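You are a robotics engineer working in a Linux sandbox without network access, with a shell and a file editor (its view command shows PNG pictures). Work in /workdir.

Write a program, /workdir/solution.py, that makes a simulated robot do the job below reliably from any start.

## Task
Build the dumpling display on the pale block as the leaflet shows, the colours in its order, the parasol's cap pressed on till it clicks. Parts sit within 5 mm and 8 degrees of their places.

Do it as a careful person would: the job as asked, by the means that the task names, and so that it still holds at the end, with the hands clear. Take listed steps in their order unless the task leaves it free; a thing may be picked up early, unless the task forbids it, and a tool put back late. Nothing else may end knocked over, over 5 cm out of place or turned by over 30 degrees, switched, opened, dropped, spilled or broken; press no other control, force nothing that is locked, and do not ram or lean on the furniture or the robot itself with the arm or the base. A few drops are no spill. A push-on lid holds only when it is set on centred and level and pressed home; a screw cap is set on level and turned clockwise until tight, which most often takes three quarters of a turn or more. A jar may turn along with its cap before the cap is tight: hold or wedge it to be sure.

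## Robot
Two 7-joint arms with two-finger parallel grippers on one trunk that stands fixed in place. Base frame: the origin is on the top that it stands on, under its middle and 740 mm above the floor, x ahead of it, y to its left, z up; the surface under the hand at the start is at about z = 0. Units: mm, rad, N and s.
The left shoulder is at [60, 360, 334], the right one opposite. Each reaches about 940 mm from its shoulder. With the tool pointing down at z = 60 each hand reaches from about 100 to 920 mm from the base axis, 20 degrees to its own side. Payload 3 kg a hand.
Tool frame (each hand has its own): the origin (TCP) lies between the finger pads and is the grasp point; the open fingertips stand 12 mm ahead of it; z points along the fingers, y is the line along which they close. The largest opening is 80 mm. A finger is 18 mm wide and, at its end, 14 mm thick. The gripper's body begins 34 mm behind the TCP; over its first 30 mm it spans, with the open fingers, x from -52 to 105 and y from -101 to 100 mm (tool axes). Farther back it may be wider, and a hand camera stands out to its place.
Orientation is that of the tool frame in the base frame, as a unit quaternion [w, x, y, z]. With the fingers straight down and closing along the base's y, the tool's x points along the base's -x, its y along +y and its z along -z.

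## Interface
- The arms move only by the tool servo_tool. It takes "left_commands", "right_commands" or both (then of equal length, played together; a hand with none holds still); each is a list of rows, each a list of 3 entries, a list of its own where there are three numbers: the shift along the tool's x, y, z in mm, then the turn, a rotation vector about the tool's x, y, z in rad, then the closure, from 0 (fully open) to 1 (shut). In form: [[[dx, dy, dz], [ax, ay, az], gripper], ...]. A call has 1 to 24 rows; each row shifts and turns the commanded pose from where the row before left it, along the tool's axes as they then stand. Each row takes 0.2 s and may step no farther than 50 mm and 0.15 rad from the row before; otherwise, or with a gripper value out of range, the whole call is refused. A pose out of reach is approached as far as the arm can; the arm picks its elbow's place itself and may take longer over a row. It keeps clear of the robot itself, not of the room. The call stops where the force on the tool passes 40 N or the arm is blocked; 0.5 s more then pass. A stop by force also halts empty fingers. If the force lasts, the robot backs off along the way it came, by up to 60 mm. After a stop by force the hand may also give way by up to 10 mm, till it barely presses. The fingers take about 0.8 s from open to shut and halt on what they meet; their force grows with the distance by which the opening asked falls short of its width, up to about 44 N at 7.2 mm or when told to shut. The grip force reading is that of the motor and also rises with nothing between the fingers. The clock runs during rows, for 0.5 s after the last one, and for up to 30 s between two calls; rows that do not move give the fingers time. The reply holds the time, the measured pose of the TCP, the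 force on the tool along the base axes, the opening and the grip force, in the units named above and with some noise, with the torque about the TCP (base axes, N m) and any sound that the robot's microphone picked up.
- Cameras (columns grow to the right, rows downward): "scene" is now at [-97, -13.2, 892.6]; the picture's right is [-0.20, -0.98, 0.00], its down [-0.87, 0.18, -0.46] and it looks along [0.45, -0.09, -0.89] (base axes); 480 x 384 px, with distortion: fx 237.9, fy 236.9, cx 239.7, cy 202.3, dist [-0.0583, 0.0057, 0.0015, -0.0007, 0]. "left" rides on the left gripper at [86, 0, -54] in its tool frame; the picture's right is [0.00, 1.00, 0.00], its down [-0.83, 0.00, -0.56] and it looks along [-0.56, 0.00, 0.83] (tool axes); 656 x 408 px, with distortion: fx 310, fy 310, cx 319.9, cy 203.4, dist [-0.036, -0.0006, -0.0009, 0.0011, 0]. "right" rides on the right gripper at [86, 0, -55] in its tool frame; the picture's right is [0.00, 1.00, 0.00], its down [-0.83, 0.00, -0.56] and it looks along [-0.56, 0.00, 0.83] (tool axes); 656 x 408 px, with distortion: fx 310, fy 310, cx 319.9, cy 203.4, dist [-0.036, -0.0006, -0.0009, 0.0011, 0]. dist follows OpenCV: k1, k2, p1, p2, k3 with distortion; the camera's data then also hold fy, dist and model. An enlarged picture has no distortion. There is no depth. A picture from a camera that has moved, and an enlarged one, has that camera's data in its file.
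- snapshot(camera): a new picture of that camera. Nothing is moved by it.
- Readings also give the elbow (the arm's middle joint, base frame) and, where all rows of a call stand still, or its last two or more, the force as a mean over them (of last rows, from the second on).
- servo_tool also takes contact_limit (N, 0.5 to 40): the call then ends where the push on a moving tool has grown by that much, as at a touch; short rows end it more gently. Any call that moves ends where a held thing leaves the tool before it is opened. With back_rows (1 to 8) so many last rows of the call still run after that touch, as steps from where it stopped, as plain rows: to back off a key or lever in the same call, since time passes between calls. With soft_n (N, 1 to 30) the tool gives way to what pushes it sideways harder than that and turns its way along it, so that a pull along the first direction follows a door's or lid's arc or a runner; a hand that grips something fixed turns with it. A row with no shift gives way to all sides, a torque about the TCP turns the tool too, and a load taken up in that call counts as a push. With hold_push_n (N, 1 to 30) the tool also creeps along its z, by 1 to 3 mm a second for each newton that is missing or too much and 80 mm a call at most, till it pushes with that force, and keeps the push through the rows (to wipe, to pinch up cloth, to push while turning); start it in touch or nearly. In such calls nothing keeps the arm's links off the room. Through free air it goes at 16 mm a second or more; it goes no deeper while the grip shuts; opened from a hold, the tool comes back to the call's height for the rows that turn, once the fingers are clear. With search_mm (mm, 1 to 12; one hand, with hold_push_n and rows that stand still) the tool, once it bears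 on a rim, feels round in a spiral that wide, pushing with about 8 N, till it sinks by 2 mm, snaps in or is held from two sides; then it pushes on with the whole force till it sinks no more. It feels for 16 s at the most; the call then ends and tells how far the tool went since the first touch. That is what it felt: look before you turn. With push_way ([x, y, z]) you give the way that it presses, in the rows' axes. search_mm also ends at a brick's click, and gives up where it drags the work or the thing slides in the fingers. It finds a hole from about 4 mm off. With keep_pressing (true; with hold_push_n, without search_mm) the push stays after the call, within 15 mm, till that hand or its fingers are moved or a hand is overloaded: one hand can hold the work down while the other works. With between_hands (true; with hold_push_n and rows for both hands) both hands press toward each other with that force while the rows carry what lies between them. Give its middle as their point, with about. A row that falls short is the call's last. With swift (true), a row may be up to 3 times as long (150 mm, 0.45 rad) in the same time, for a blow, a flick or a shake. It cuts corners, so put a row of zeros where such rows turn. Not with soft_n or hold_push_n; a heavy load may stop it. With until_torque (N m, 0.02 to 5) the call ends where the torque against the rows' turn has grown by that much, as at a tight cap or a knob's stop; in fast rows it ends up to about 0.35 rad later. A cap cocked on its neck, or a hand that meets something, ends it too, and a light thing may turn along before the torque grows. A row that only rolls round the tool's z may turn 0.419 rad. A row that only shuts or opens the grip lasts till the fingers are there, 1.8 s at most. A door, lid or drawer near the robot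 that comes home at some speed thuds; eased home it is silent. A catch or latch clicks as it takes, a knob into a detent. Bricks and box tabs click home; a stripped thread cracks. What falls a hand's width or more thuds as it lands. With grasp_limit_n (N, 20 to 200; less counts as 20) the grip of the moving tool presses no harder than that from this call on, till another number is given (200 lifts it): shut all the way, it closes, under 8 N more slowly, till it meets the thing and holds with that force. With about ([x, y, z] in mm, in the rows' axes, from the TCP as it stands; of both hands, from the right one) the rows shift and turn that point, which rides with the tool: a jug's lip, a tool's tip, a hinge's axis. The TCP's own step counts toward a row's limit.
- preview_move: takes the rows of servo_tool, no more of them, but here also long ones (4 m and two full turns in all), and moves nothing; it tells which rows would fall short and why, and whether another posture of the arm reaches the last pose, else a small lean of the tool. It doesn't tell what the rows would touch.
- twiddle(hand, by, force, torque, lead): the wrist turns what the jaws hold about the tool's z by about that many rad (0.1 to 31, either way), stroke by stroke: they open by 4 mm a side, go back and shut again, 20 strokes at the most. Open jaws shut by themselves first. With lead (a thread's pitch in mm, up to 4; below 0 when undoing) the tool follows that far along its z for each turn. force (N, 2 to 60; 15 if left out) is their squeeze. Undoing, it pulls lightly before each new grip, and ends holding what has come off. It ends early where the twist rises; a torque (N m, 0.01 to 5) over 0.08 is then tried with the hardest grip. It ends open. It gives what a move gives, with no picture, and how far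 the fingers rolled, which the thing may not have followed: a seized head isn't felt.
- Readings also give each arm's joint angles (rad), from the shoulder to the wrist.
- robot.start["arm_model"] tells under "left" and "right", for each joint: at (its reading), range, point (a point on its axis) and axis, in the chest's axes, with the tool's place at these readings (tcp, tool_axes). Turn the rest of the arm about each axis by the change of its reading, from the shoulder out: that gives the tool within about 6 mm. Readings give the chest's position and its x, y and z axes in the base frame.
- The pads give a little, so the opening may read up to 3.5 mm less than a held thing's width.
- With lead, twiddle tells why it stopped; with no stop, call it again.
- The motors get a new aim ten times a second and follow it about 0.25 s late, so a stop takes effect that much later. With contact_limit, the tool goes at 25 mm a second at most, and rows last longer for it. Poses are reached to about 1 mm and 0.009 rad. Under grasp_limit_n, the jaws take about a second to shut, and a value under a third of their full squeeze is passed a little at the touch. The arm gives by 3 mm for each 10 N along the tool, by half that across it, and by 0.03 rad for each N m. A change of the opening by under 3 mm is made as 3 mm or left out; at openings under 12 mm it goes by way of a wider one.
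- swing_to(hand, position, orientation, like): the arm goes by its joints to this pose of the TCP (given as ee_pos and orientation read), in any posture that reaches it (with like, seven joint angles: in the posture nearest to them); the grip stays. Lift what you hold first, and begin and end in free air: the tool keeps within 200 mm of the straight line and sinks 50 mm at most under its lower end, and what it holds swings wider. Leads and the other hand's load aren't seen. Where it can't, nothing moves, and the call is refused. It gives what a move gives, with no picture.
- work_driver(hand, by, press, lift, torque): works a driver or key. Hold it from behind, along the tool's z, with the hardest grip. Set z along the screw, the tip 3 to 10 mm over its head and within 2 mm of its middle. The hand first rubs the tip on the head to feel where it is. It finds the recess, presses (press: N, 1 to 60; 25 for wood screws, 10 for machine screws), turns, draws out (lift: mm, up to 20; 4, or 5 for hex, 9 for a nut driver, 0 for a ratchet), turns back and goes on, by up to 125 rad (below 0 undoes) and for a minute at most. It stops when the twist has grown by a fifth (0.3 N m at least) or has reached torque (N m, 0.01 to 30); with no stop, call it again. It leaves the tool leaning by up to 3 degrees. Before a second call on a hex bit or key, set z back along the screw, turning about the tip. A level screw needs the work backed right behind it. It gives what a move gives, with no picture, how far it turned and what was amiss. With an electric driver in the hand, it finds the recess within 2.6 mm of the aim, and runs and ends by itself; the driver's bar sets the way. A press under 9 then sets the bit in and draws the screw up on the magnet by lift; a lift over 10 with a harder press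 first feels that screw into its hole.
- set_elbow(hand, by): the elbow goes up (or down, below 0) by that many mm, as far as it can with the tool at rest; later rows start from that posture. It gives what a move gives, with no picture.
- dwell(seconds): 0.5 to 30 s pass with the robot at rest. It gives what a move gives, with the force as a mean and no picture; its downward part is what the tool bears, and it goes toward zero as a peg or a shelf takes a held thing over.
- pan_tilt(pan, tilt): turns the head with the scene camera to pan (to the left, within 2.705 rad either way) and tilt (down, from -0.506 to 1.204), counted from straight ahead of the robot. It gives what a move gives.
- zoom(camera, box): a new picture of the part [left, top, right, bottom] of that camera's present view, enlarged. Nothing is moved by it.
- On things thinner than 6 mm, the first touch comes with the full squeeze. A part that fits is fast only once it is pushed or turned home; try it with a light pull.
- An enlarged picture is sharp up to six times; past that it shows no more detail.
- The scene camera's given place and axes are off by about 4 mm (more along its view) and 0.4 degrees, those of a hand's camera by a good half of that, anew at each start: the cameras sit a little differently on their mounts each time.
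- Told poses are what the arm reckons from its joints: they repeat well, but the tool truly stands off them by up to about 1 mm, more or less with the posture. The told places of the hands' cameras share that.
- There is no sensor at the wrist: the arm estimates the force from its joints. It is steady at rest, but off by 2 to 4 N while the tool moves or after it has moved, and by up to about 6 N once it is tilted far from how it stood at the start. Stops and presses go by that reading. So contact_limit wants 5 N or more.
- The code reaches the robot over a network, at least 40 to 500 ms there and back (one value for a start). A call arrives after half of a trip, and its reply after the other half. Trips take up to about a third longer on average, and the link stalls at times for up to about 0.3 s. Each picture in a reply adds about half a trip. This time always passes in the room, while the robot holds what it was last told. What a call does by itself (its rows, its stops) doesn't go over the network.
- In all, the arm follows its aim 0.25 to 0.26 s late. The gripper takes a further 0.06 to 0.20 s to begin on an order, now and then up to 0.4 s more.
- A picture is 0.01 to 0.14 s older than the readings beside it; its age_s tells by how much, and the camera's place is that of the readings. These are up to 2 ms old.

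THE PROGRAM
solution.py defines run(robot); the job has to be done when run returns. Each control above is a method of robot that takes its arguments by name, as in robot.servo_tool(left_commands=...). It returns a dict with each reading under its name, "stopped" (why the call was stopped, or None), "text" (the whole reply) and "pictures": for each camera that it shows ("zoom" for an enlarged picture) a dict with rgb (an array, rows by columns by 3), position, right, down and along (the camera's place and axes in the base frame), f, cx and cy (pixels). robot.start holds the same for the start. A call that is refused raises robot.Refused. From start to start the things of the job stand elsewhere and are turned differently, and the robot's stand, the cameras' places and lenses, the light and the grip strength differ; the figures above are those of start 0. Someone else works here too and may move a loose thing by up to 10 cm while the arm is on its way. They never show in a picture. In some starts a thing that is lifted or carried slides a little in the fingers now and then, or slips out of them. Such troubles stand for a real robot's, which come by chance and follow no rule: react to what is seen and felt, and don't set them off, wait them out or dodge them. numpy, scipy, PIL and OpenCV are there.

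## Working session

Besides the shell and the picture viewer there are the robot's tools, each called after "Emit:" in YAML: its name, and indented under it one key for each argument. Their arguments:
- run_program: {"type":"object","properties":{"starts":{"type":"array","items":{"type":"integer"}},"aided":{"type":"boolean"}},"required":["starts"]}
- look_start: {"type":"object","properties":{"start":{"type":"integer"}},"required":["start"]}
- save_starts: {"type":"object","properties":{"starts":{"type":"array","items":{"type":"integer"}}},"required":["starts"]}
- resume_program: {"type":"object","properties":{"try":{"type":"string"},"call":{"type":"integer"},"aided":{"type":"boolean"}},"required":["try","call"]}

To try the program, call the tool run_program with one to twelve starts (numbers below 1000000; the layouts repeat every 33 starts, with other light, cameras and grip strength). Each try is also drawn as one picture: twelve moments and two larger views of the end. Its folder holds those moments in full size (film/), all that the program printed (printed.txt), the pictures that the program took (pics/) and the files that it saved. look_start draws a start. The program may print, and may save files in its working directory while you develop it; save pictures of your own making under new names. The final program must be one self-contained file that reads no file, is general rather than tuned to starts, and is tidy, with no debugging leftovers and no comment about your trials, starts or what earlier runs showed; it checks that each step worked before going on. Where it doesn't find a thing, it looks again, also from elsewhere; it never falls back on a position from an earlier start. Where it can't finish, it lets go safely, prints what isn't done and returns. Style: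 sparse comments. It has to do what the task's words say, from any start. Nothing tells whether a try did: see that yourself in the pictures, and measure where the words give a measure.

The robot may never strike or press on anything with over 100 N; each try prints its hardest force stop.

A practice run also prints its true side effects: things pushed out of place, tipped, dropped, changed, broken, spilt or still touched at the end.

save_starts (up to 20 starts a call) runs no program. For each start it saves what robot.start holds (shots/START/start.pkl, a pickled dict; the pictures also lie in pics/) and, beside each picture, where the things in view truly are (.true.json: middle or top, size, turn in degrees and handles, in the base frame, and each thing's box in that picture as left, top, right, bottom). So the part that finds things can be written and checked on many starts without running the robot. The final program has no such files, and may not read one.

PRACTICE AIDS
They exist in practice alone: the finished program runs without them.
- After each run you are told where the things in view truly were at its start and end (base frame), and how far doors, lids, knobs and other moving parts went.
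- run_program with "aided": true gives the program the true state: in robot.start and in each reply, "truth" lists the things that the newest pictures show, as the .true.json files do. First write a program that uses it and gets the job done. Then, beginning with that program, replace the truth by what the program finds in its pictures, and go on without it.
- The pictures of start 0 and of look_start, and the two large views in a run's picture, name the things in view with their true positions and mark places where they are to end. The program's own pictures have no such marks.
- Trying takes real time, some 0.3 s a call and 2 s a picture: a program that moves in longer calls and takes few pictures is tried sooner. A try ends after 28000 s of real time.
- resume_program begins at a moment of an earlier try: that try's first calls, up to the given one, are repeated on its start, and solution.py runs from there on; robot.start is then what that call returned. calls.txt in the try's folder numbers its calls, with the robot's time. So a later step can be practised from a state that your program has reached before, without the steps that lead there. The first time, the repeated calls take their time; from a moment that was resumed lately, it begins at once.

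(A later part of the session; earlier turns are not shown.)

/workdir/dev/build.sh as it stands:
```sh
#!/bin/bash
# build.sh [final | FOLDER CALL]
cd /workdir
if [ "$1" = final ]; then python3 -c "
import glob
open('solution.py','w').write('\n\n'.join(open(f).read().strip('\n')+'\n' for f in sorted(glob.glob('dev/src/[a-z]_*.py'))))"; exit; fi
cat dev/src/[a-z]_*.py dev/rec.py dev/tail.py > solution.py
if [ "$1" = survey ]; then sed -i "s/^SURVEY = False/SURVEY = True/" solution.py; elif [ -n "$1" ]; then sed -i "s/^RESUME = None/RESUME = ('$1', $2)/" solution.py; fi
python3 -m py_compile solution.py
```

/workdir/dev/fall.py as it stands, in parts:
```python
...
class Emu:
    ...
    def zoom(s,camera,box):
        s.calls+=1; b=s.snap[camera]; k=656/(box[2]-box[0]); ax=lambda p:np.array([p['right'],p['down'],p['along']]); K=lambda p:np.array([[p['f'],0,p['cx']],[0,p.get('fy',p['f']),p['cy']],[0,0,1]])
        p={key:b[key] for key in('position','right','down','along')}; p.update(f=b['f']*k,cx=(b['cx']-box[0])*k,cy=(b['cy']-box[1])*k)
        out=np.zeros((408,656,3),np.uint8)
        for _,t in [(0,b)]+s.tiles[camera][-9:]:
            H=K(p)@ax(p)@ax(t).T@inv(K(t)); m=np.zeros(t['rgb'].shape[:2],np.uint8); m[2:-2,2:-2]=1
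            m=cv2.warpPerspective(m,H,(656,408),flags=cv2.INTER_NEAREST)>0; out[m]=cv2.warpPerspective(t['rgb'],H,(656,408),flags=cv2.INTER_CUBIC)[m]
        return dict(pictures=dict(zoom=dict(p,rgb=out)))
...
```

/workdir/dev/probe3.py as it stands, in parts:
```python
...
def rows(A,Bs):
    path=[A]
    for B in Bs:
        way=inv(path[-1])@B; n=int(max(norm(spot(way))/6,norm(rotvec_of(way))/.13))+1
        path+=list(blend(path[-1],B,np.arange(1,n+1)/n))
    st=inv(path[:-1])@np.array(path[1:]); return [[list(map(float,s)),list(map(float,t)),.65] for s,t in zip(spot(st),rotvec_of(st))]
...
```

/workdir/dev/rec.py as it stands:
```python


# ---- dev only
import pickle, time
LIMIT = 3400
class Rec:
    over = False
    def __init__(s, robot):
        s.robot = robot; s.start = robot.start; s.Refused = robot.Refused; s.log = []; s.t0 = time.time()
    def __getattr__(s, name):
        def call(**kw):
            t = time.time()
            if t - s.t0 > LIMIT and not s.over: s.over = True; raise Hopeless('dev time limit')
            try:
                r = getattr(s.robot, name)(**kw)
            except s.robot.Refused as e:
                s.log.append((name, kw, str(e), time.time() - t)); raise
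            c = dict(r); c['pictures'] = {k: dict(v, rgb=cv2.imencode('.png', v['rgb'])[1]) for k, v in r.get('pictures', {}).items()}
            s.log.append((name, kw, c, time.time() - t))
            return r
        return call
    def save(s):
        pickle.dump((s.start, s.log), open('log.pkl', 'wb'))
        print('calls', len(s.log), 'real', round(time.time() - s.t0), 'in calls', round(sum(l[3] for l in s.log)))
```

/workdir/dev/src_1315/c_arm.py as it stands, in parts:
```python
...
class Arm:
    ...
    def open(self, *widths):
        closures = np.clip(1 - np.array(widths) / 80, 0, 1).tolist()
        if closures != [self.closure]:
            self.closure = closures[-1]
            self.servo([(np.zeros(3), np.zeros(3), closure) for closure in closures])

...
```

```bash
cd /workdir; for s in 1019 1001 1007 1005 1017 1020; do echo == $s; sed -n '/INSTALL 19/,$p' runs/058_start$s/trace.txt | grep -v "fit block\|fit cap\|settled\|fixtures\|took" | cut -c1-125 | sed 's/  */ /g' | head -48; done
```

```text
== 1019
84 164s INSTALL 19 cap
84 164s POLE close [ 378.7 -146.8 194.5]
86 167s fit pole 0.64 d [0.6 0.4 0. ] [ 0.3 -0.2 -0.1]
86 167s fit canopy 0.67 d [ 0.1 -0.2 0.9] [ 0.1 -0.2 -0. ]
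86 167s beside 0.6 [ 0.1 -0.6 0. ] base [0.2 0. ]
86 167s POLE far [ 378.7 -147.3 194.5]
86 167s take cap right [ -8.8 0. 14. 0. 135. 0. ] at [166.7 -1.3 8. ]
90 176s slide 9 off [-0.1 0.2 -0. ] F [-0.5, 0.0, -0.9] w 29.0 
92 178s give cap pole
95 184s held d [ 0.3 0.2 -0.3] [-0.1 0.1 0.1]
97 186s fit pole 0.56 d [ 1.2 1.3 -0.2] [ 0.8 -0.2 0.2]
97 186s POLE aim [ 378.8 -147.9 194.5]
100 191s slide 8 STOP off [0.7 0.6 3.3] F [0.1, -1.3, 1.5] w 15.2 
101 194s slide 20 STOP off [ 0.8 -1.1 10.1] F [0.0, -1.1, 0.6] w 15.2 snap
102 195s slide 8 off [-1.2 0.3 0. ] F [1.3, -2.7, -0.3] w 15.2 
106 202s fit pole 0.68 d [1.2 0.4 0.1] [ 0.5 -0.5 -0.1]
106 202s beside 1.3 [-0.6 -1.2 0. ] base [ 0.4 -0.2]
107 202s fit pole 0.66 d [ 0.3 -2.9 0.2] [-1. 0.1 -0.2]
107 202s beside 0.8 [-0. -0.8 0. ] base [0.3 0. ]
108 202s fit pole 0.70 d [1.2 0.4 0.1] [ 0.2 -0.5 -0.2]
108 202s beside 1.2 [-0.6 -1.1 0. ] base [ 0.4 -0.2]
== 1001
101 200s INSTALL 19 cap
101 200s POLE close [ 229.1 -196.5 194.1]
104 207s fit pole 0.69 d [ 0.3 -0. 0. ] [-0.1 -0. 0.1]
104 207s fit canopy 0.65 d [ 0.3 -0.2 0.7] [-0. -0.1 -0. ]
104 207s beside 1.1 [ 0.9 -0.6 0. ] base [0.2 0.3]
104 207s POLE far [ 229.3 -196.3 194.1]
104 207s take cap right [ -8.9 0. 14. 0. 120. 0. ] at [ 480.1 -423. 8. ]
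110 221s slide 9 off [0.6 0.6 0.7] F [0.6, 1.1, 0.0] w 28.2 
112 224s give cap pole
118 242s held d [ 0.3 0.6 -0.5] [-0.1 1. -0.1]
120 244s fit pole 0.64 d [0.1 0.3 0.4] [ 0.6 -0.1 0. ]
120 244s POLE aim [ 229.3 -197.8 194.1]
120 244s !! MISS 7
123 248s slide 8 STOP off [ 0.3 -0.5 12.8] F [-0.5, -0.1, 1.1] w 14.9 
126 250s held d [ 0. 0. -0.] [ 0. -0. 0.1]
128 252s fit pole 0.67 d [-0.1 -0.6 0.6] [-0.2 0. 0.3]
128 252s POLE aim [ 229.3 -197.6 194.1]
133 259s slide 8 STOP off [ 0.4 -0.1 3.4] F [-0.7, -1.8, -1.6] w 14.9 snap
134 260s slide 8 off [ 0.6 -0.3 -0. ] F [-0.7, -2.2, -2.2] w 14.9 
139 269s fit pole 0.66 d [ 0.2 -0.3 0.1] [-0.2 0.1 0.3]
139 269s beside 0.6 [0.4 0.3 0. ] base [-0.1 0.1]
140 269s fit pole 0.42 d [0. 0. 0.] [-0. 0. 0.]
140 269s beside 0.6 [ 0.4 0.3 -0. ] base [-0.1 0.1]
141 269s fit pole 0.67 d [ 0.1 -0.3 0.1] [-0.1 -0.1 0.3]
141 269s beside 0.6 [0.4 0.4 0. ] base [-0.1 0.1]
== 1007
133 317s INSTALL 19 cap
133 317s POLE close [329.2 -96.3 194.2]
135 322s fit pole 0.62 d [0.8 0.8 0.1] [-0.7 -0.4 -0.1]
135 322s fit canopy 0.64 d [ 0.2 -0.1 0.9] [ 0.2 -0.3 -0. ]
135 322s beside 1.2 [ 0.8 -0.8 0. ] base [0.3 0.3]
135 322s POLE far [328.6 -93.3 194.3]
135 322s take cap right [ -8.9 0. 14. 0. 120. 0. ] at [ 461. -299.1 8.2]
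140 333s slide 9 off [0. 0.5 0.5] F [0.2, 0.3, 1.2] w 28.3 
142 336s give cap pole
145 343s held d [ 0.3 -0.3 0. ] [-0.1 0.3 0.1]
147 345s fit pole 0.58 d [-0.4 -1.3 -0.2] [ 0.3 0.1 -0.3]
147 345s POLE aim [328.9 -95.6 194.2]
152 353s slide 8 STOP off [-0.1 -0.1 2.3] F [-0.3, -0.2, 1.4] w 15.0 snap
153 354s slide 8 off [-0.2 -0.3 -0.2] F [-0.3, -0.5, 0.8] w 15.0 
157 363s fit pole 0.68 d [1.1 1.2 0.2] [-1. -0.4 0.4]
157 363s beside 4.6 [-0.4 4.6 0. ] base [-1.5 -0.1]
157 363s take cap right [ -8.9 0. 14. 0. 120. 0. ] at [327.4 -88.3 184.7]
159 369s fit pole 0.63 d [-0.2 0.2 -0.3] [0.7 0.8 0.1]
160 373s slide 9 off [ 0. -0.4 -0.4] F [-0.6, 0.0, 0.3] w 28.0 
162 376s slide 8 off [-0. -0.3 -0.2] F [-0.1, 1.4, -0.7] w 14.7 
166 384s fit pole 0.67 d [1. 1.1 0.1] [-1.3 -1.6 -0.1]
166 384s beside 6.6 [-4.1 5.2 0. ] base [-1.7 -1.3]
166 384s take cap right [ -8.9 0. 14. 0. 120. 0. ] at [323.9 -87.7 184.7]
168 390s fit pole 0.63 d [-1.6 -0. -0.5] [0.7 1.3 0. ]
169 394s slide 9 off [ 0.5 -0.6 -0.3] F [0.0, 0.3, 0.4] w 27.6 
171 396s slide 8 off [-0.2 0.1 0.2] F [-1.8, 0.8, -0.1] w 14.7 
175 404s fit pole 0.67 d [1.1 0.8 0.1] [-0.1 -0.9 0.2]
175 404s beside 2.1 [-1.8 1.1 0. ] base [-0.4 -0.6]
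== 1005
102 198s INSTALL 19 cap
102 198s POLE close [ 378.1 -246.3 194.1]
104 202s fit pole 0.64 d [0.2 0.1 0. ] [ 0. -0. -0.]
104 202s fit canopy 0.68 d [ 0. -0.1 0.7] [ 0. -0.1 -0. ]
104 202s beside 0.4 [-0.2 -0.3 0. ] base [ 0.1 -0.1]
104 202s POLE far [ 378.1 -246.3 194.1]
104 202s take cap right [ -8.8 0. 14. 0. 135. 0. ] at [182.6 -13.1 8.1]
108 210s slide 9 off [-0.4 0.5 0.7] F [0.4, -1.6, -0.3] w 28.5 
110 213s give cap pole
113 219s held d [ 0.2 0. -0.1] [-0.1 0.2 -0. ]
115 221s fit pole 0.60 d [-0.4 1. 0.1] [ 0.3 -0.2 -0.1]
115 221s POLE aim [ 377.2 -246.7 194.1]
120 228s slide 8 STOP off [ 1.2 -0.1 3.6] F [0.9, 1.2, -0.8] w 15.2 snap
121 228s slide 8 off [-0.8 0.3 -0.5] F [1.7, 1.1, 0.2] w 15.2 
125 235s fit pole 0.67 d [1. 0.9 0.1] [ 0.4 -0.2 0. ]
125 235s beside 0.7 [ 0.5 -0.4 0. ] base [0.1 0.2]
126 235s fit pole 0.42 d [0. 0. 0.] [ 0. 0. -0.]
126 235s beside 0.7 [ 0.5 -0.4 -0. ] base [0.1 0.2]
127 235s fit pole 0.68 d [1.2 0.9 0.1] [ 0.2 -0.4 0.1]
127 235s beside 0.4 [ 0.4 -0.2 0. ] base [0.1 0.1]
== 1017
83 177s INSTALL 19 cap
83 177s POLE close [377.8 -96.7 194.4]
85 184s fit pole 0.66 d [-0.3 0.8 0.1] [ 0.5 -0.1 -0.2]
85 184s fit canopy 0.66 d [-0.2 -0.2 1. ] [0.3 0.1 0. ]
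85 184s beside 0.8 [-0.7 -0.4 0. ] base [ 0.1 -0.2]
85 184s POLE far [377.1 -97.5 194.4]
85 184s take cap right [ -8.9 0. 14. 0. 120. 0. ] at [ 158.2 -119.3 8. ]
90 195s slide 9 off [-0.5 -0.2 0.5] F [0.9, 0.5, -0.5] w 29.2 
92 198s give cap pole
95 205s held d [ 0.8 0.4 -0.7] [ 0. 0.5 -0.2]
97 207s fit pole 0.59 d [-0.5 -0.9 0.1] [-0.2 0.9 0. ]
97 207s POLE aim [378. -97.2 194.4]
97 207s !! MISS -9
102 214s slide 8 STOP off [ 0.7 0.3 12. ] F [1.7, -2.6, 3.8] w 15.0 
105 216s held d [ 0. -0. -0.] [ 0. -0. -0.]
107 218s fit pole 0.66 d [1. 1.4 0.1] [0.5 0.1 0.2]
107 218s POLE aim [378.6 -97.1 194.4]
112 226s slide 8 off [0.8 0.1 3.4] F [2.8, -1.7, 8.7] w 15.0 
113 228s slide 20 STOP off [ 0.6 -0.6 10.6] F [1.5, -1.7, 2.1] w 15.0 snap
114 229s slide 8 off [-0.6 -0.3 0.1] F [1.5, -1.3, 0.4] w 15.0 
118 237s fit pole 0.71 d [-0.8 0.7 0.1] [ 0.6 0.5 -0.1]
118 237s beside 1.3 [ 0.7 -1.1 0. ] base [0.4 0.2]
119 237s fit pole 0.68 d [-0.7 -2.6 0.2] [-0.8 0.1 -0. ]
119 237s beside 1.2 [ 0.3 -1.1 0. ] base [0.4 0.1]
120 237s fit pole 0.73 d [-0.8 0.8 0.1] [ 0.2 0.4 -0.3]
120 237s beside 1.3 [ 0.7 -1. 0. ] base [0.3 0.2]
== 1020
107 243s INSTALL 19 cap
107 243s POLE close [378.4 -96.5 194.2]
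109 247s fit pole 0.61 d [0.6 0.5 0.1] [ 0.5 -0.1 -0.1]
109 247s fit canopy 0.63 d [ 0.1 -0.3 1. ] [ 0.1 -0.3 -0. ]
109 247s beside 1.5 [ 0.8 -1.2 0. ] base [0.3 0.3]
109 247s POLE far [378.9 -97.7 194.2]
109 247s take cap right [ -8.8 0. 14. 0. 135. 0. ] at [185.1 -28.2 8.1]
114 258s slide 9 off [-0.3 0.2 -0.4] F [-0.2, -1.1, 2.7] w 28.9 
116 261s give cap pole
119 268s held d [ 0.8 0.3 -0.3] [-0.1 -0. -0. ]
121 270s fit pole 0.55 d [-1.3 1.2 0.2] [0.6 0.7 0.4]
121 270s POLE aim [379.7 -97.6 194.2]
121 270s !! MISS -5
124 276s slide 8 STOP off [ 0. 0.3 11.5] F [-3.2, -0.5, 3.0] w 15.1 
127 278s held d [ 0. -0. -0.] [ 0. -0. -0.1]
129 280s fit pole 0.54 d [-1.3 1.4 0.1] [ 0.8 0.4 -0.1]
129 280s POLE aim [379.6 -98.5 194.1]
131 285s slide 8 STOP off [0.5 0.4 3.3] F [-2.7, 0.2, 4.0] w 15.1 
132 287s slide 20 STOP off [ 0.1 -0.7 11. ] F [-1.6, -0.6, 4.6] w 15.1 snap
133 288s slide 8 off [-0.9 0.2 -0.3] F [-1.8, 0.0, 5.9] w 15.1 
137 296s fit pole 0.63 d [0.5 0.8 0.1] [ 0.5 -0.1 -0.1]
137 296s beside 0.8 [ 0. -0.8 0. ] base [0.3 0. ]
138 296s fit pole 0.67 d [ 0.3 -2.7 0.2] [-1. -0.1 -0. ]
138 296s beside 0.5 [ 0. -0.5 0. ] base [0.1 0. ]
139 296s fit pole 0.64 d [0.7 0.6 0.1] [ 0.3 -0.2 0.3]
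139 296s beside 0.8 [ 0. -0.8 0. ] base [0.3 0. ]
```

```bash
cd /workdir; sed -n '/INSTALL 17/,$p' runs/058_start1015/trace.txt | grep "take\|give\|!!\|found\|INSTALL" | cut -c1-135 | sed 's/  */ /g' | head -40; grep "found c" runs/058_start1015/trace.txt | head -3;  sed -n '/INSTALL 17/,$p' runs/057_start223/trace.txt | grep "take\|give\|!!\|found\|INSTALL" | cut -c1-135 | sed 's/  */ /g' | head -12
```

```text
44 44s INSTALL 17 pole
44 44s take pole right [ 0. 0. 168. 0. 180. 0.] at [ 431.2 -478. 10. ]
52 124s give pole block
65 138s INSTALL 18 canopy
65 138s take canopy right [ 0. 0. 36.3 -0. -135. -0. ] at [ 111.3 -182.3 0. ]
72 158s give canopy pole
85 176s take canopy right [ 0. 0. 33.5 0. 180. 0. ] at [ 378.2 -246.5 146.2]
90 190s give canopy None
98 204s INSTALL 19 cap
98 204s INSTALL 18 canopy
98 204s take canopy right [ 0. 0. 33.5 0. 180. 0. ] at [189.3 -19.5 0.3]
103 219s give canopy pole
125 243s found green dumpling (array([225. , 284.1, 4. ]), array([0., 0., 1.]))
125 243s found green dumpling (array([362.8, 297.7, 4. ]), array([0., 0., 1.]))
125 243s found green dumpling (array([282.8, 262. , 4. ]), array([0., 0., 1.]))
125 243s found green dumpling (array([262.5, 206.3, 3.9]), array([0., 0., 1.]))
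127 243s found brown dumpling (array([318.8, 182.2, 4. ]), array([0., 0., 1.]))
127 243s found brown dumpling (array([203. , 226.2, 4. ]), array([0., 0., 1.]))
129 243s found white dumpling (array([342.6, 242.6, 3.9]), array([0., 0., 1.]))
129 243s found white dumpling (array([400.8, 220.8, 3.9]), array([0., 0., 1.]))
131 243s found yellow dumpling (array([422.8, 279.1, 3.9]), array([0., 0., 1.]))
131 243s found yellow dumpling (array([306.6, 322.8, 3.9]), array([0., 0., 1.]))
133 243s found pink dumpling (array([248.5, 344.7, 3.9]), array([0., 0., 1.]))
133 243s found pink dumpling (array([378.7, 162.4, 3.9]), array([0., 0., 1.]))
134 243s found cap (array([ 187. , -385.5, 8. ]), array([0.4, 0.9, 0. ]))
134 243s take canopy right [ 0. 0. 33.5 0. 180. 0. ] at [ 377.5 -246.3 146.3]
140 298s give canopy None
151 317s INSTALL 18 canopy
151 317s take canopy right [ 0. 0. 33.5 0. 180. 0. ] at [188.9 -19.1 0.3]
156 332s give canopy pole
181 360s found green dumpling (array([281. , 261.7, 4. ]), array([0., 0., 1.]))
181 360s found green dumpling (array([223.1, 283.9, 4. ]), array([0., 0., 1.]))
181 360s found green dumpling (array([361. , 297.6, 4. ]), array([0., 0., 1.]))
181 360s found green dumpling (array([258.5, 202. , 3.9]), array([0., 0., 1.]))
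181 360s !! HOPELESS dev time limit
43 44s   found canopy (array([ 111.3, -182.3,    0. ]), array([0., 0., 1.]))
44 44s   found cap (array([ 185.7, -386.9,    8. ]), array([0.4, 0.9, 0. ]))
134 243s   found cap (array([ 187. , -385.5,    8. ]), array([0.4, 0.9, 0. ]))
355 599s INSTALL 17 pole
357 610s take pole right [ 0. 0. 168. 0. 180. 0.] at [ 433.4 -478.1 9.7]
365 623s give pole block
377 638s INSTALL 18 canopy
377 638s take canopy right [ 0. 0. 36.3 -0. -135. -0. ] at [ 110.5 -182. 0.1]
384 656s give canopy pole
397 675s take cap right [-5.7 9.6 10. 82.7 42.1 42.1] at [ 186.2 -386.5 8. ]
404 697s give cap None
416 726s INSTALL 19 cap
416 726s take cap right [ -8.9 0. 14. 0. 120. 0. ] at [185.1 -29.1 8. ]
422 737s give cap pole
437 767s take cap right [ -8.9 0. 14. 0. 120. 0. ] at [ 375.1 -239.3 184.4]
```

```bash
cd /workdir; cp -r dev/src dev/src_1425; dev/build.sh final; python3 -m py_compile solution.py; python3 -m pyflakes solution.py 2>/dev/null | head; awk 'length>120' solution.py | wc -l; wc -l solution.py; grep -n "open(\|pickle\|truth" solution.py | grep -v "arm.open\|def open\|self.open"; ls runs | sed 's/.*start//' | sort -n | uniq | awk '$1>184' | tr '\n' ' '; ls shots 2>/dev/null | sort -n | awk '$1>184' | tr '\n' ' '
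```

```text
0
1881 solution.py
199 200 202 204 205 206 207 208 210 211 212 213 214 216 217 219 220 221 222 223 224 225 226 227 247 280 313 346 379 412 1001 1005 1007 1015 1017 1019 1020 1048 
```

```bash
cd /workdir; wc -l solution.py; tail -15 solution.py; ls runs | tail -3; ls runs | grep -c "^059"
```

```text
1881 solution.py


def run(robot):
    job = Job(robot)
    try:
        job.get_bearings()
        for _, parts in itertools.groupby(job.parts, lambda part: part.shape):
            job.look_ahead()
            for part in parts:
                job.install(part)
                if part.failed or part is job.cap:
                    job.review()
    except (Trouble, Hopeless, robot.Refused) as trouble:
        print(f"Stopped: {trouble}. Not done:", ", ".join(part.name for part in job.parts if not part.done))
    job.leave()
058_start1019
058_start1020
058_start1048
0
```

Emit:
run_program:
  starts: [229,231,234,236,242,248,251,256]
  aided: false

```text
start 229: the program ran to its end; ended at 862 s after 505 calls; force stops 0; side effects: none; picture: runs/059_start229/film.png
truly, at the start (base frame, mm): bamboo stick middle [377.0, -297.0, 85.0], turned -91.0 degrees; bamboo stick middle [376.0, -342.0, 85.0], turned -91.0 degrees; bamboo stick middle [376.0, -387.0, 85.0], turned -91.0 degrees; bamboo stick middle [376.0, -432.0, 85.0], turned -91.0 degrees; green dumpling middle [289.0, 226.0, 18.0], turned -81.0 degrees; white dumpling middle [402.0, 306.0, 18.0], turned -81.0 degrees; pink dumpling middle [209.0, 339.0, 18.0], turned -81.0 degrees; brown dumpling middle [350.0, 235.0, 18.0], turned -81.0 degrees; yellow dumpling middle [270.0, 348.0, 18.0], turned -81.0 degrees; green dumpling middle [331.0, 358.0, 18.0], turned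 -81.0 degrees; green dumpling middle [218.0, 278.0, 18.0], turned -81.0 degrees; white dumpling middle [341.0, 296.0, 18.0], turned -81.0 degrees; pink dumpling middle [411.0, 244.0, 18.0], turned -81.0 degrees; brown dumpling middle [227.0, 216.0, 18.0], turned -81.0 degrees; yellow dumpling middle [393.0, 367.0, 18.0], turned -81.0 degrees; green dumpling middle [279.0, 287.0, 18.0], turned -81.0 degrees
truly, at the end (base frame, mm): bamboo stick middle [310.0, 43.0, 85.0], turned -90.0 degrees; bamboo stick middle [308.0, -67.0, 85.0], turned -90.0 degrees; bamboo stick middle [310.0, -122.0, 85.0], turned -90.0 degrees; green dumpling middle [309.0, -66.0, 81.0], turned -83.0 degrees; white dumpling middle [310.0, 43.0, 108.0], turned -141.0 degrees; pink dumpling middle [307.0, -67.0, 135.0], turned -80.0 degrees; brown dumpling middle [309.0, -12.0, 81.0], turned -62.0 degrees; yellow dumpling middle [310.0, -122.0, 108.0], turned -95.0 degrees; green dumpling middle [310.0, -123.0, 135.0], turned -96.0 degrees; green dumpling middle [310.0, 43.0, 81.0], turned -66.0 degrees; white dumpling middle [308.0, -66.0, 108.0], turned -111.0 degrees; pink dumpling middle [309.0, 42.0, 135.0], turned -126.0 degrees; brown dumpling middle [310.0, -122.0, 81.0], turned -95.0 degrees; yellow dumpling middle [309.0, -12.0, 108.0], turned -112.0 degrees; green dumpling middle [310.0, -12.0, 135.0], turned -141.0 degrees; blue sign middle [310.0, 100.0, 63.0], turned -91.0 degrees

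start 231: the program ran to its end; ended at 799 s after 482 calls; force stops 0; side effects: none; picture: runs/059_start231/film.png
truly, at the start (base frame, mm): bamboo stick middle [394.0, -405.0, 85.0], turned -104.0 degrees; green dumpling middle [261.0, 207.0, 18.0], turned -113.0 degrees; white dumpling middle [400.0, 215.0, 18.0], turned -113.0 degrees; pink dumpling middle [253.0, 345.0, 18.0], turned -113.0 degrees; brown dumpling middle [318.0, 182.0, 18.0], turned -113.0 degrees; yellow dumpling middle [310.0, 321.0, 18.0], turned -113.0 degrees; green dumpling middle [367.0, 296.0, 18.0], turned -113.0 degrees; green dumpling middle [229.0, 288.0, 18.0], turned -113.0 degrees; white dumpling middle [343.0, 239.0, 18.0], turned -113.0 degrees; pink dumpling middle [375.0, 158.0, 18.0], turned -113.0 degrees; brown dumpling middle [204.0, 231.0, 18.0], turned -113.0 degrees; yellow dumpling middle [424.0, 272.0, 18.0], turned -113.0 degrees; green dumpling middle [286.0, 264.0, 18.0], turned -113.0 degrees; blue sign middle [463.0, -397.0, 63.0], turned -104.0 degrees; parasol pole middle [441.0, -486.0, 102.0], turned -104.0 degrees; parasol canopy middle [192.0, -359.0, 19.0], turned 7.0 degrees
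truly, at the end (base frame, mm): bamboo stick middle [362.0, -7.0, 85.0], turned -90.0 degrees; bamboo stick middle [360.0, -62.0, 85.0], turned -90.0 degrees; bamboo stick middle [362.0, -117.0, 85.0], turned -90.0 degrees; bamboo stick middle [360.0, -172.0, 85.0], turned -90.0 degrees; green dumpling middle [359.0, -172.0, 135.0], turned -128.0 degrees; white dumpling middle [362.0, -7.0, 108.0], turned 172.0 degrees; pink dumpling middle [363.0, -7.0, 135.0], turned -129.0 degrees; brown dumpling middle [360.0, -62.0, 81.0], turned -68.0 degrees; yellow dumpling middle [360.0, -173.0, 108.0], turned -145.0 degrees; green dumpling middle [362.0, -117.0, 81.0], turned 140.0 degrees; green dumpling middle [361.0, -7.0, 81.0], turned -128.0 degrees; white dumpling middle [362.0, -117.0, 108.0], turned -115.0 degrees; pink dumpling middle [364.0, -117.0, 135.0], turned 172.0 degrees; brown dumpling middle [360.0, -173.0, 81.0], turned -69.0 degrees; yellow dumpling middle [360.0, -63.0, 108.0], turned -158.0 degrees; green dumpling middle [361.0, -62.0, 135.0], turned 81.0 degrees
white dumpling: the fingers did not get the white dumpling

start 234: the program ran to its end; ended at 942 s after 478 calls; force stops 0; side effects: none; picture: runs/059_start234/film.png
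truly, at the start (base frame, mm): bamboo stick middle [379.0, -422.0, 85.0], turned -81.0 degrees; bamboo stick middle [386.0, -467.0, 85.0], turned -81.0 degrees; bamboo stick middle [393.0, -511.0, 85.0], turned -81.0 degrees; green dumpling middle [281.0, 209.0, 18.0], turned -102.0 degrees; white dumpling middle [415.0, 245.0, 18.0], turned -102.0 degrees; pink dumpling middle [245.0, 343.0, 18.0], turned -102.0 degrees; brown dumpling middle [341.0, 197.0, 18.0], turned -102.0 degrees; yellow dumpling middle [305.0, 331.0, 18.0], turned -102.0 degrees; green dumpling middle [366.0, 318.0, 18.0], turned -102.0 degrees; green dumpling middle [232.0, 282.0, 18.0], turned -102.0 degrees; white dumpling middle [354.0, 257.0, 18.0], turned -102.0 degrees; pink dumpling middle [402.0, 184.0, 18.0], turned -102.0 degrees; brown dumpling middle [220.0, 221.0, 18.0], turned -102.0 degrees; yellow dumpling middle [427.0, 306.0, 18.0], turned -102.0 degrees; green dumpling middle [293.0, 270.0, 18.0], turned -102.0 degrees; blue sign middle [440.0, -388.0, 63.0], turned -81.0 degrees
truly, at the end (base frame, mm): bamboo stick middle [362.0, -7.0, 85.0], turned -90.0 degrees; bamboo stick middle [358.0, -62.0, 85.0], turned -90.0 degrees; bamboo stick middle [362.0, -117.0, 85.0], turned -90.0 degrees; bamboo stick middle [359.0, -172.0, 85.0], turned 90.0 degrees; green dumpling middle [357.0, -172.0, 135.0], turned -42.0 degrees; white dumpling middle [363.0, -117.0, 108.0], turned -147.0 degrees; pink dumpling middle [363.0, -117.0, 135.0], turned -57.0 degrees; brown dumpling middle [359.0, -61.0, 81.0], turned -101.0 degrees; yellow dumpling middle [358.0, -62.0, 108.0], turned -87.0 degrees; green dumpling middle [362.0, -7.0, 81.0], turned 153.0 degrees; green dumpling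 middle [363.0, -117.0, 81.0], turned -133.0 degrees; white dumpling middle [363.0, -7.0, 108.0], turned -146.0 degrees; pink dumpling middle [363.0, -7.0, 135.0], turned -161.0 degrees; brown dumpling middle [359.0, -172.0, 81.0], turned -117.0 degrees; yellow dumpling middle [359.0, -172.0, 108.0], turned -153.0 degrees; green dumpling middle [356.0, -62.0, 135.0], turned -176.0 degrees
yellow dumpling: the yellow dumpling is not where it was

start 236: the program ran to its end; ended at 773 s after 463 calls; force stops 0; side effects: none; picture: runs/059_start236/film.png
truly, at the start (base frame, mm): bamboo stick middle [290.0, -416.0, 85.0], turned -89.0 degrees; bamboo stick middle [290.0, -461.0, 85.0], turned -89.0 degrees; green dumpling middle [266.0, 245.0, 18.0], turned -91.0 degrees; white dumpling middle [391.0, 304.0, 18.0], turned -91.0 degrees; pink dumpling middle [207.0, 371.0, 18.0], turned -91.0 degrees; brown dumpling middle [328.0, 244.0, 18.0], turned -91.0 degrees; yellow dumpling middle [268.0, 369.0, 18.0], turned -91.0 degrees; green dumpling middle [330.0, 368.0, 18.0], turned -91.0 degrees; green dumpling middle [205.0, 309.0, 18.0], turned -91.0 degrees; white dumpling middle [329.0, 306.0, 18.0], turned -91.0 degrees; pink dumpling middle [390.0, 242.0, 18.0], turned -91.0 degrees; brown dumpling middle [204.0, 247.0, 18.0], turned -91.0 degrees; yellow dumpling middle [392.0, 366.0, 18.0], turned -91.0 degrees; green dumpling middle [267.0, 307.0, 18.0], turned -91.0 degrees; blue sign middle [354.0, -345.0, 63.0], turned -89.0 degrees; parasol pole middle [355.0, -437.0, 102.0], turned -89.0 degrees
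truly, at the end (base frame, mm): bamboo stick middle [310.0, 43.0, 85.0], turned -90.0 degrees; bamboo stick middle [310.0, -12.0, 85.0], turned -90.0 degrees; bamboo stick middle [310.0, -67.0, 85.0], turned -90.0 degrees; bamboo stick middle [310.0, -122.0, 85.0], turned -90.0 degrees; green dumpling middle [309.0, -67.0, 81.0], turned -35.0 degrees; white dumpling middle [309.0, -68.0, 108.0], turned -138.0 degrees; pink dumpling middle [310.0, -67.0, 135.0], turned -76.0 degrees; brown dumpling middle [310.0, -11.0, 81.0], turned -93.0 degrees; yellow dumpling middle [310.0, -11.0, 108.0], turned -168.0 degrees; green dumpling middle [310.0, 44.0, 81.0], turned -151.0 degrees; green dumpling middle [311.0, -123.0, 135.0], turned -136.0 degrees; white dumpling middle [310.0, 43.0, 108.0], turned -135.0 degrees; pink dumpling middle [311.0, 43.0, 135.0], turned 178.0 degrees; brown dumpling middle [310.0, -123.0, 81.0], turned -33.0 degrees; yellow dumpling middle [311.0, -123.0, 108.0], turned 119.0 degrees; green dumpling middle [310.0, -11.0, 135.0], turned -134.0 degrees
green dumpling: the green dumpling is not where it was

start 242: the program ran to its end; ended at 832 s after 448 calls; force stops 0; side effects: none; picture: runs/059_start242/film.png
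truly, at the start (base frame, mm): bamboo stick middle [221.0, -278.0, 85.0], turned -84.0 degrees; bamboo stick middle [226.0, -322.0, 85.0], turned -84.0 degrees; bamboo stick middle [231.0, -367.0, 85.0], turned -84.0 degrees; bamboo stick middle [236.0, -412.0, 85.0], turned -84.0 degrees; green dumpling middle [251.0, 248.0, 18.0], turned -94.0 degrees; white dumpling middle [379.0, 301.0, 18.0], turned -94.0 degrees; pink dumpling middle [199.0, 377.0, 18.0], turned -94.0 degrees; brown dumpling middle [312.0, 244.0, 18.0], turned -94.0 degrees; yellow dumpling middle [260.0, 372.0, 18.0], turned -94.0 degrees; green dumpling middle [322.0, 367.0, 18.0], turned -94.0 degrees; green dumpling middle [194.0, 315.0, 18.0], turned -94.0 degrees; white dumpling middle [317.0, 305.0, 18.0], turned -94.0 degrees; pink dumpling middle [374.0, 239.0, 18.0], turned -94.0 degrees; brown dumpling middle [189.0, 253.0, 18.0], turned -94.0 degrees; yellow dumpling middle [384.0, 362.0, 18.0], turned -94.0 degrees; green dumpling middle [256.0, 310.0, 18.0], turned -94.0 degrees
truly, at the end (base frame, mm): bamboo stick middle [208.0, 43.0, 85.0], turned -90.0 degrees; bamboo stick middle [210.0, -12.0, 85.0], turned -90.0 degrees; bamboo stick middle [209.0, -67.0, 85.0], turned -90.0 degrees; bamboo stick middle [210.0, -122.0, 85.0], turned -90.0 degrees; green dumpling middle [207.0, 42.0, 81.0], turned -34.0 degrees; white dumpling middle [208.0, -67.0, 108.0], turned -64.0 degrees; pink dumpling middle [208.0, -67.0, 135.0], turned -154.0 degrees; brown dumpling middle [209.0, -12.0, 81.0], turned -35.0 degrees; yellow dumpling middle [209.0, -12.0, 108.0], turned -49.0 degrees; green dumpling middle [210.0, -12.0, 135.0], turned 145.0 degrees; green dumpling middle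 [211.0, -122.0, 135.0], turned -109.0 degrees; white dumpling middle [206.0, 43.0, 108.0], turned -79.0 degrees; pink dumpling middle [207.0, 43.0, 135.0], turned 131.0 degrees; brown dumpling middle [210.0, -122.0, 81.0], turned -48.0 degrees; yellow dumpling middle [210.0, -122.0, 108.0], turned -80.0 degrees; green dumpling middle [209.0, -67.0, 81.0], turned 10.0 degrees

start 248: the program ran to its end; ended at 1013 s after 605 calls; force stops 0; side effects: none; picture: runs/059_start248/film.png
truly, at the start (base frame, mm): bamboo stick middle [255.0, -203.0, 85.0], turned -88.0 degrees; bamboo stick middle [257.0, -248.0, 85.0], turned -88.0 degrees; bamboo stick middle [259.0, -293.0, 85.0], turned -88.0 degrees; bamboo stick middle [261.0, -338.0, 85.0], turned -88.0 degrees; green dumpling middle [306.0, 330.0, 18.0], turned -88.0 degrees; white dumpling middle [428.0, 397.0, 18.0], turned -88.0 degrees; brown dumpling middle [368.0, 333.0, 18.0], turned -88.0 degrees; yellow dumpling middle [301.0, 454.0, 18.0], turned -88.0 degrees; green dumpling middle [363.0, 456.0, 18.0], turned -88.0 degrees; green dumpling middle [242.0, 389.0, 18.0], turned -88.0 degrees; white dumpling middle [366.0, 395.0, 18.0], turned -88.0 degrees; pink dumpling middle [430.0, 335.0, 18.0], turned -88.0 degrees; brown dumpling middle [244.0, 327.0, 18.0], turned -88.0 degrees; yellow dumpling middle [425.0, 459.0, 18.0], turned -88.0 degrees; green dumpling middle [304.0, 392.0, 18.0], turned -88.0 degrees; blue sign middle [321.0, -220.0, 63.0], turned -88.0 degrees
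truly, at the end (base frame, mm): bamboo stick middle [308.0, 143.0, 85.0], turned -90.0 degrees; bamboo stick middle [310.0, 88.0, 85.0], turned -90.0 degrees; bamboo stick middle [310.0, 33.0, 85.0], turned 90.0 degrees; bamboo stick middle [310.0, -22.0, 85.0], turned -90.0 degrees; green dumpling middle [310.0, 33.0, 81.0], turned -38.0 degrees; white dumpling middle [308.0, 143.0, 108.0], turned 151.0 degrees; pink dumpling middle [310.0, 32.0, 135.0], turned -162.0 degrees; brown dumpling middle [310.0, -22.0, 81.0], turned -89.0 degrees; yellow dumpling middle [311.0, 88.0, 108.0], turned -148.0 degrees; green dumpling middle [310.0, 88.0, 135.0], turned 152.0 degrees; green dumpling middle [309.0, 143.0, 81.0], turned -59.0 degrees; white dumpling middle [310.0, 32.0, 108.0], turned -139.0 degrees; pink dumpling middle [307.0, 143.0, 135.0], turned 77.0 degrees; brown dumpling middle [311.0, 88.0, 81.0], turned -102.0 degrees; yellow dumpling middle [310.0, -22.0, 108.0], turned 152.0 degrees; green dumpling middle [311.0, -22.0, 135.0], turned -133.0 degrees
green dumpling: the fingers did not get the green dumpling

start 251: the program ran to its end; ended at 719 s after 438 calls; force stops 0; side effects: none; picture: runs/059_start251/film.png
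truly, at the start (base frame, mm): bamboo stick middle [440.0, -265.0, 85.0], turned -117.0 degrees; bamboo stick middle [420.0, -306.0, 85.0], turned -117.0 degrees; bamboo stick middle [400.0, -346.0, 85.0], turned -117.0 degrees; bamboo stick middle [380.0, -386.0, 85.0], turned -117.0 degrees; green dumpling middle [304.0, 276.0, 18.0], turned -80.0 degrees; white dumpling middle [415.0, 359.0, 18.0], turned -80.0 degrees; brown dumpling middle [365.0, 287.0, 18.0], turned -80.0 degrees; yellow dumpling middle [282.0, 398.0, 18.0], turned -80.0 degrees; green dumpling middle [343.0, 409.0, 18.0], turned -80.0 degrees; green dumpling middle [232.0, 326.0, 18.0], turned -80.0 degrees; white dumpling middle [354.0, 348.0, 18.0], turned -80.0 degrees; pink dumpling middle [426.0, 298.0, 18.0], turned -80.0 degrees; brown dumpling middle [243.0, 265.0, 18.0], turned -80.0 degrees; yellow dumpling middle [404.0, 420.0, 18.0], turned -80.0 degrees; green dumpling middle [293.0, 337.0, 18.0], turned -80.0 degrees; blue sign middle [489.0, -312.0, 63.0], turned -117.0 degrees
truly, at the end (base frame, mm): bamboo stick middle [358.0, 93.0, 85.0], turned -90.0 degrees; bamboo stick middle [361.0, 38.0, 85.0], turned -90.0 degrees; bamboo stick middle [360.0, -17.0, 85.0], turned -90.0 degrees; bamboo stick middle [360.0, -72.0, 85.0], turned -90.0 degrees; green dumpling middle [363.0, 39.0, 135.0], turned -20.0 degrees; white dumpling middle [356.0, 93.0, 108.0], turned -153.0 degrees; pink dumpling middle [360.0, -17.0, 135.0], turned -110.0 degrees; brown dumpling middle [362.0, 38.0, 81.0], turned -94.0 degrees; yellow dumpling middle [363.0, 38.0, 108.0], turned -152.0 degrees; green dumpling middle [357.0, 93.0, 81.0], turned 162.0 degrees; green dumpling middle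 [361.0, -72.0, 135.0], turned -110.0 degrees; white dumpling middle [360.0, -17.0, 108.0], turned -139.0 degrees; pink dumpling middle [357.0, 93.0, 135.0], turned -169.0 degrees; brown dumpling middle [360.0, -72.0, 81.0], turned -94.0 degrees; yellow dumpling middle [359.0, -72.0, 108.0], turned -95.0 degrees; green dumpling middle [360.0, -17.0, 81.0], turned -79.0 degrees

start 256: the program ran to its end; ended at 870 s after 490 calls; force stops 0; side effects: none; picture: runs/059_start256/film.png
truly, at the start (base frame, mm): bamboo stick middle [337.0, -391.0, 85.0], turned -73.0 degrees; bamboo stick middle [350.0, -434.0, 85.0], turned -73.0 degrees; bamboo stick middle [364.0, -477.0, 85.0], turned -73.0 degrees; bamboo stick middle [377.0, -520.0, 85.0], turned -73.0 degrees; green dumpling middle [258.0, 203.0, 18.0], turned -111.0 degrees; white dumpling middle [396.0, 218.0, 18.0], turned -111.0 degrees; pink dumpling middle [244.0, 341.0, 18.0], turned -111.0 degrees; brown dumpling middle [316.0, 182.0, 18.0], turned -111.0 degrees; yellow dumpling middle [302.0, 320.0, 18.0], turned -111.0 degrees; green dumpling middle [360.0, 298.0, 18.0], turned -111.0 degrees; green dumpling middle [222.0, 283.0, 18.0], turned -111.0 degrees; white dumpling middle [338.0, 240.0, 18.0], turned -111.0 degrees; pink dumpling middle [374.0, 160.0, 18.0], turned -111.0 degrees; brown dumpling middle [200.0, 225.0, 18.0], turned -111.0 degrees; yellow dumpling middle [418.0, 276.0, 18.0], turned -111.0 degrees; green dumpling middle [280.0, 262.0, 18.0], turned -111.0 degrees
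truly, at the end (base frame, mm): bamboo stick middle [361.0, -7.0, 85.0], turned -90.0 degrees; bamboo stick middle [360.0, -62.0, 85.0], turned -90.0 degrees; bamboo stick middle [360.0, -117.0, 85.0], turned -90.0 degrees; bamboo stick middle [359.0, -172.0, 85.0], turned -90.0 degrees; green dumpling middle [361.0, -62.0, 135.0], turned -111.0 degrees; white dumpling middle [360.0, -117.0, 108.0], turned 130.0 degrees; pink dumpling middle [363.0, -7.0, 135.0], turned -126.0 degrees; brown dumpling middle [360.0, -62.0, 81.0], turned 144.0 degrees; yellow dumpling middle [360.0, -62.0, 108.0], turned -155.0 degrees; green dumpling middle [361.0, -7.0, 81.0], turned 145.0 degrees; green dumpling middle [359.0, -172.0, 135.0], turned -35.0 degrees; white dumpling middle [361.0, -7.0, 108.0], turned -140.0 degrees; pink dumpling middle [361.0, -117.0, 135.0], turned 175.0 degrees; brown dumpling middle [358.0, -172.0, 81.0], turned -49.0 degrees; yellow dumpling middle [358.0, -171.0, 108.0], turned -136.0 degrees; green dumpling middle [359.0, -117.0, 81.0], turned -141.0 degrees
yellow dumpling: the yellow dumpling is not where it was
```

```bash
cd /workdir; ls runs/059_start229 runs/059_start229/film; tail -3 runs/059_start229/calls.txt; python3 -c "
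from PIL import Image
print(Image.open('runs/059_start229/film.png').size)
import glob
for f in sorted(glob.glob('runs/059_start229/film/*'))[-3:]: print(f, Image.open(f).size)"; for s in 229 231 234 236 242 248 251 256; do echo $s: $(cat runs/059_start$s/printed.txt | tr '\n' ';'); done
```

```text
runs/059_start229:
calls.txt
film
film.png
pics
printed.txt
solution.py

runs/059_start229/film:
00_0s.png
01_33s.png
02_58s.png
03_108s.png
04_152s.png
05_222s.png
06_277s.png
07_384s.png
08_533s.png
09_692s.png
10_771s.png
11_862s.png
502 859.9 s zoom
503 861.0 s zoom
504 862.1 s zoom
(1280, 1000)
runs/059_start229/film/09_692s.png (640, 400)
runs/059_start229/film/10_771s.png (640, 400)
runs/059_start229/film/11_862s.png (640, 400)
229:
231: white dumpling: the fingers did not get the white dumpling;
234: yellow dumpling: the yellow dumpling is not where it was;
236: green dumpling: the green dumpling is not where it was;
242:
248: green dumpling: the fingers did not get the green dumpling;
251:
256: yellow dumpling: the yellow dumpling is not where it was;
```

View /workdir/runs/059_start256/film.png

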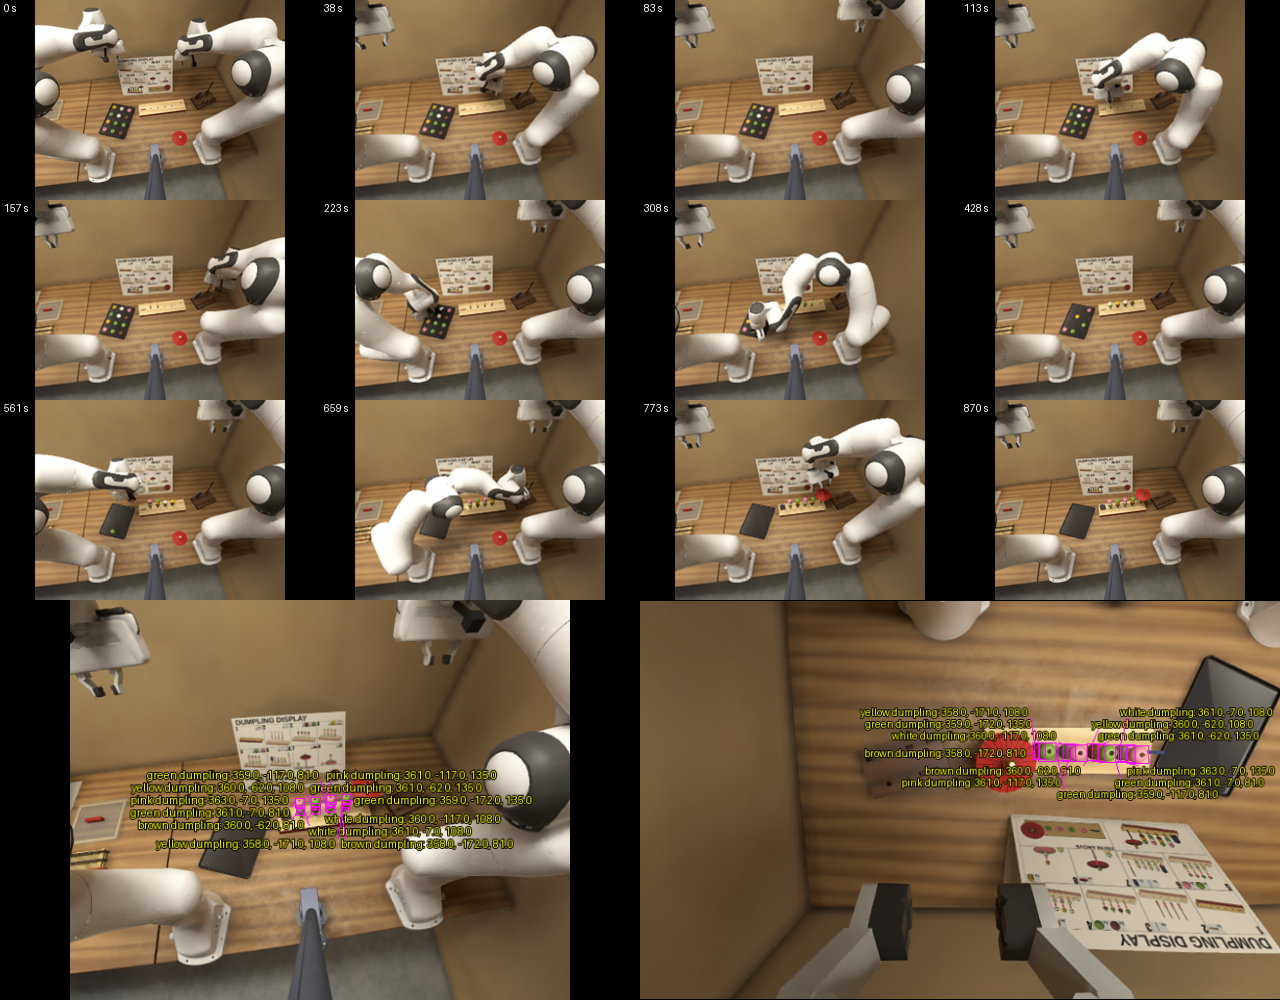

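```bash
cd /workdir; cat > dev/ends.py <<'P'
import sys,glob,cv2,numpy as np
run=sys.argv[1]; rows=[]
for d in sorted(glob.glob(f'/workdir/runs/{run}_start*')):
    fs=sorted(glob.glob(d+'/pics/*zoom.png'),key=lambda f:int(f.split('/')[-1].split('_')[0]))
    ims=[cv2.resize(cv2.imread(f),(400,250)) for f in (fs[-2],fs[-1])]
    cv2.putText(ims[0],d.split('start')[-1],(5,22),0,.8,(0,255,255),2); rows.append(np.hstack(ims))
if len(rows)%2: rows.append(rows[0]*0)
cv2.imwrite('/tmp/v.png',np.vstack([np.hstack(rows[i:i+2]) for i in range(0,len(rows),2)]))
P
python3 dev/ends.py 059
```

```text
(no output)
```

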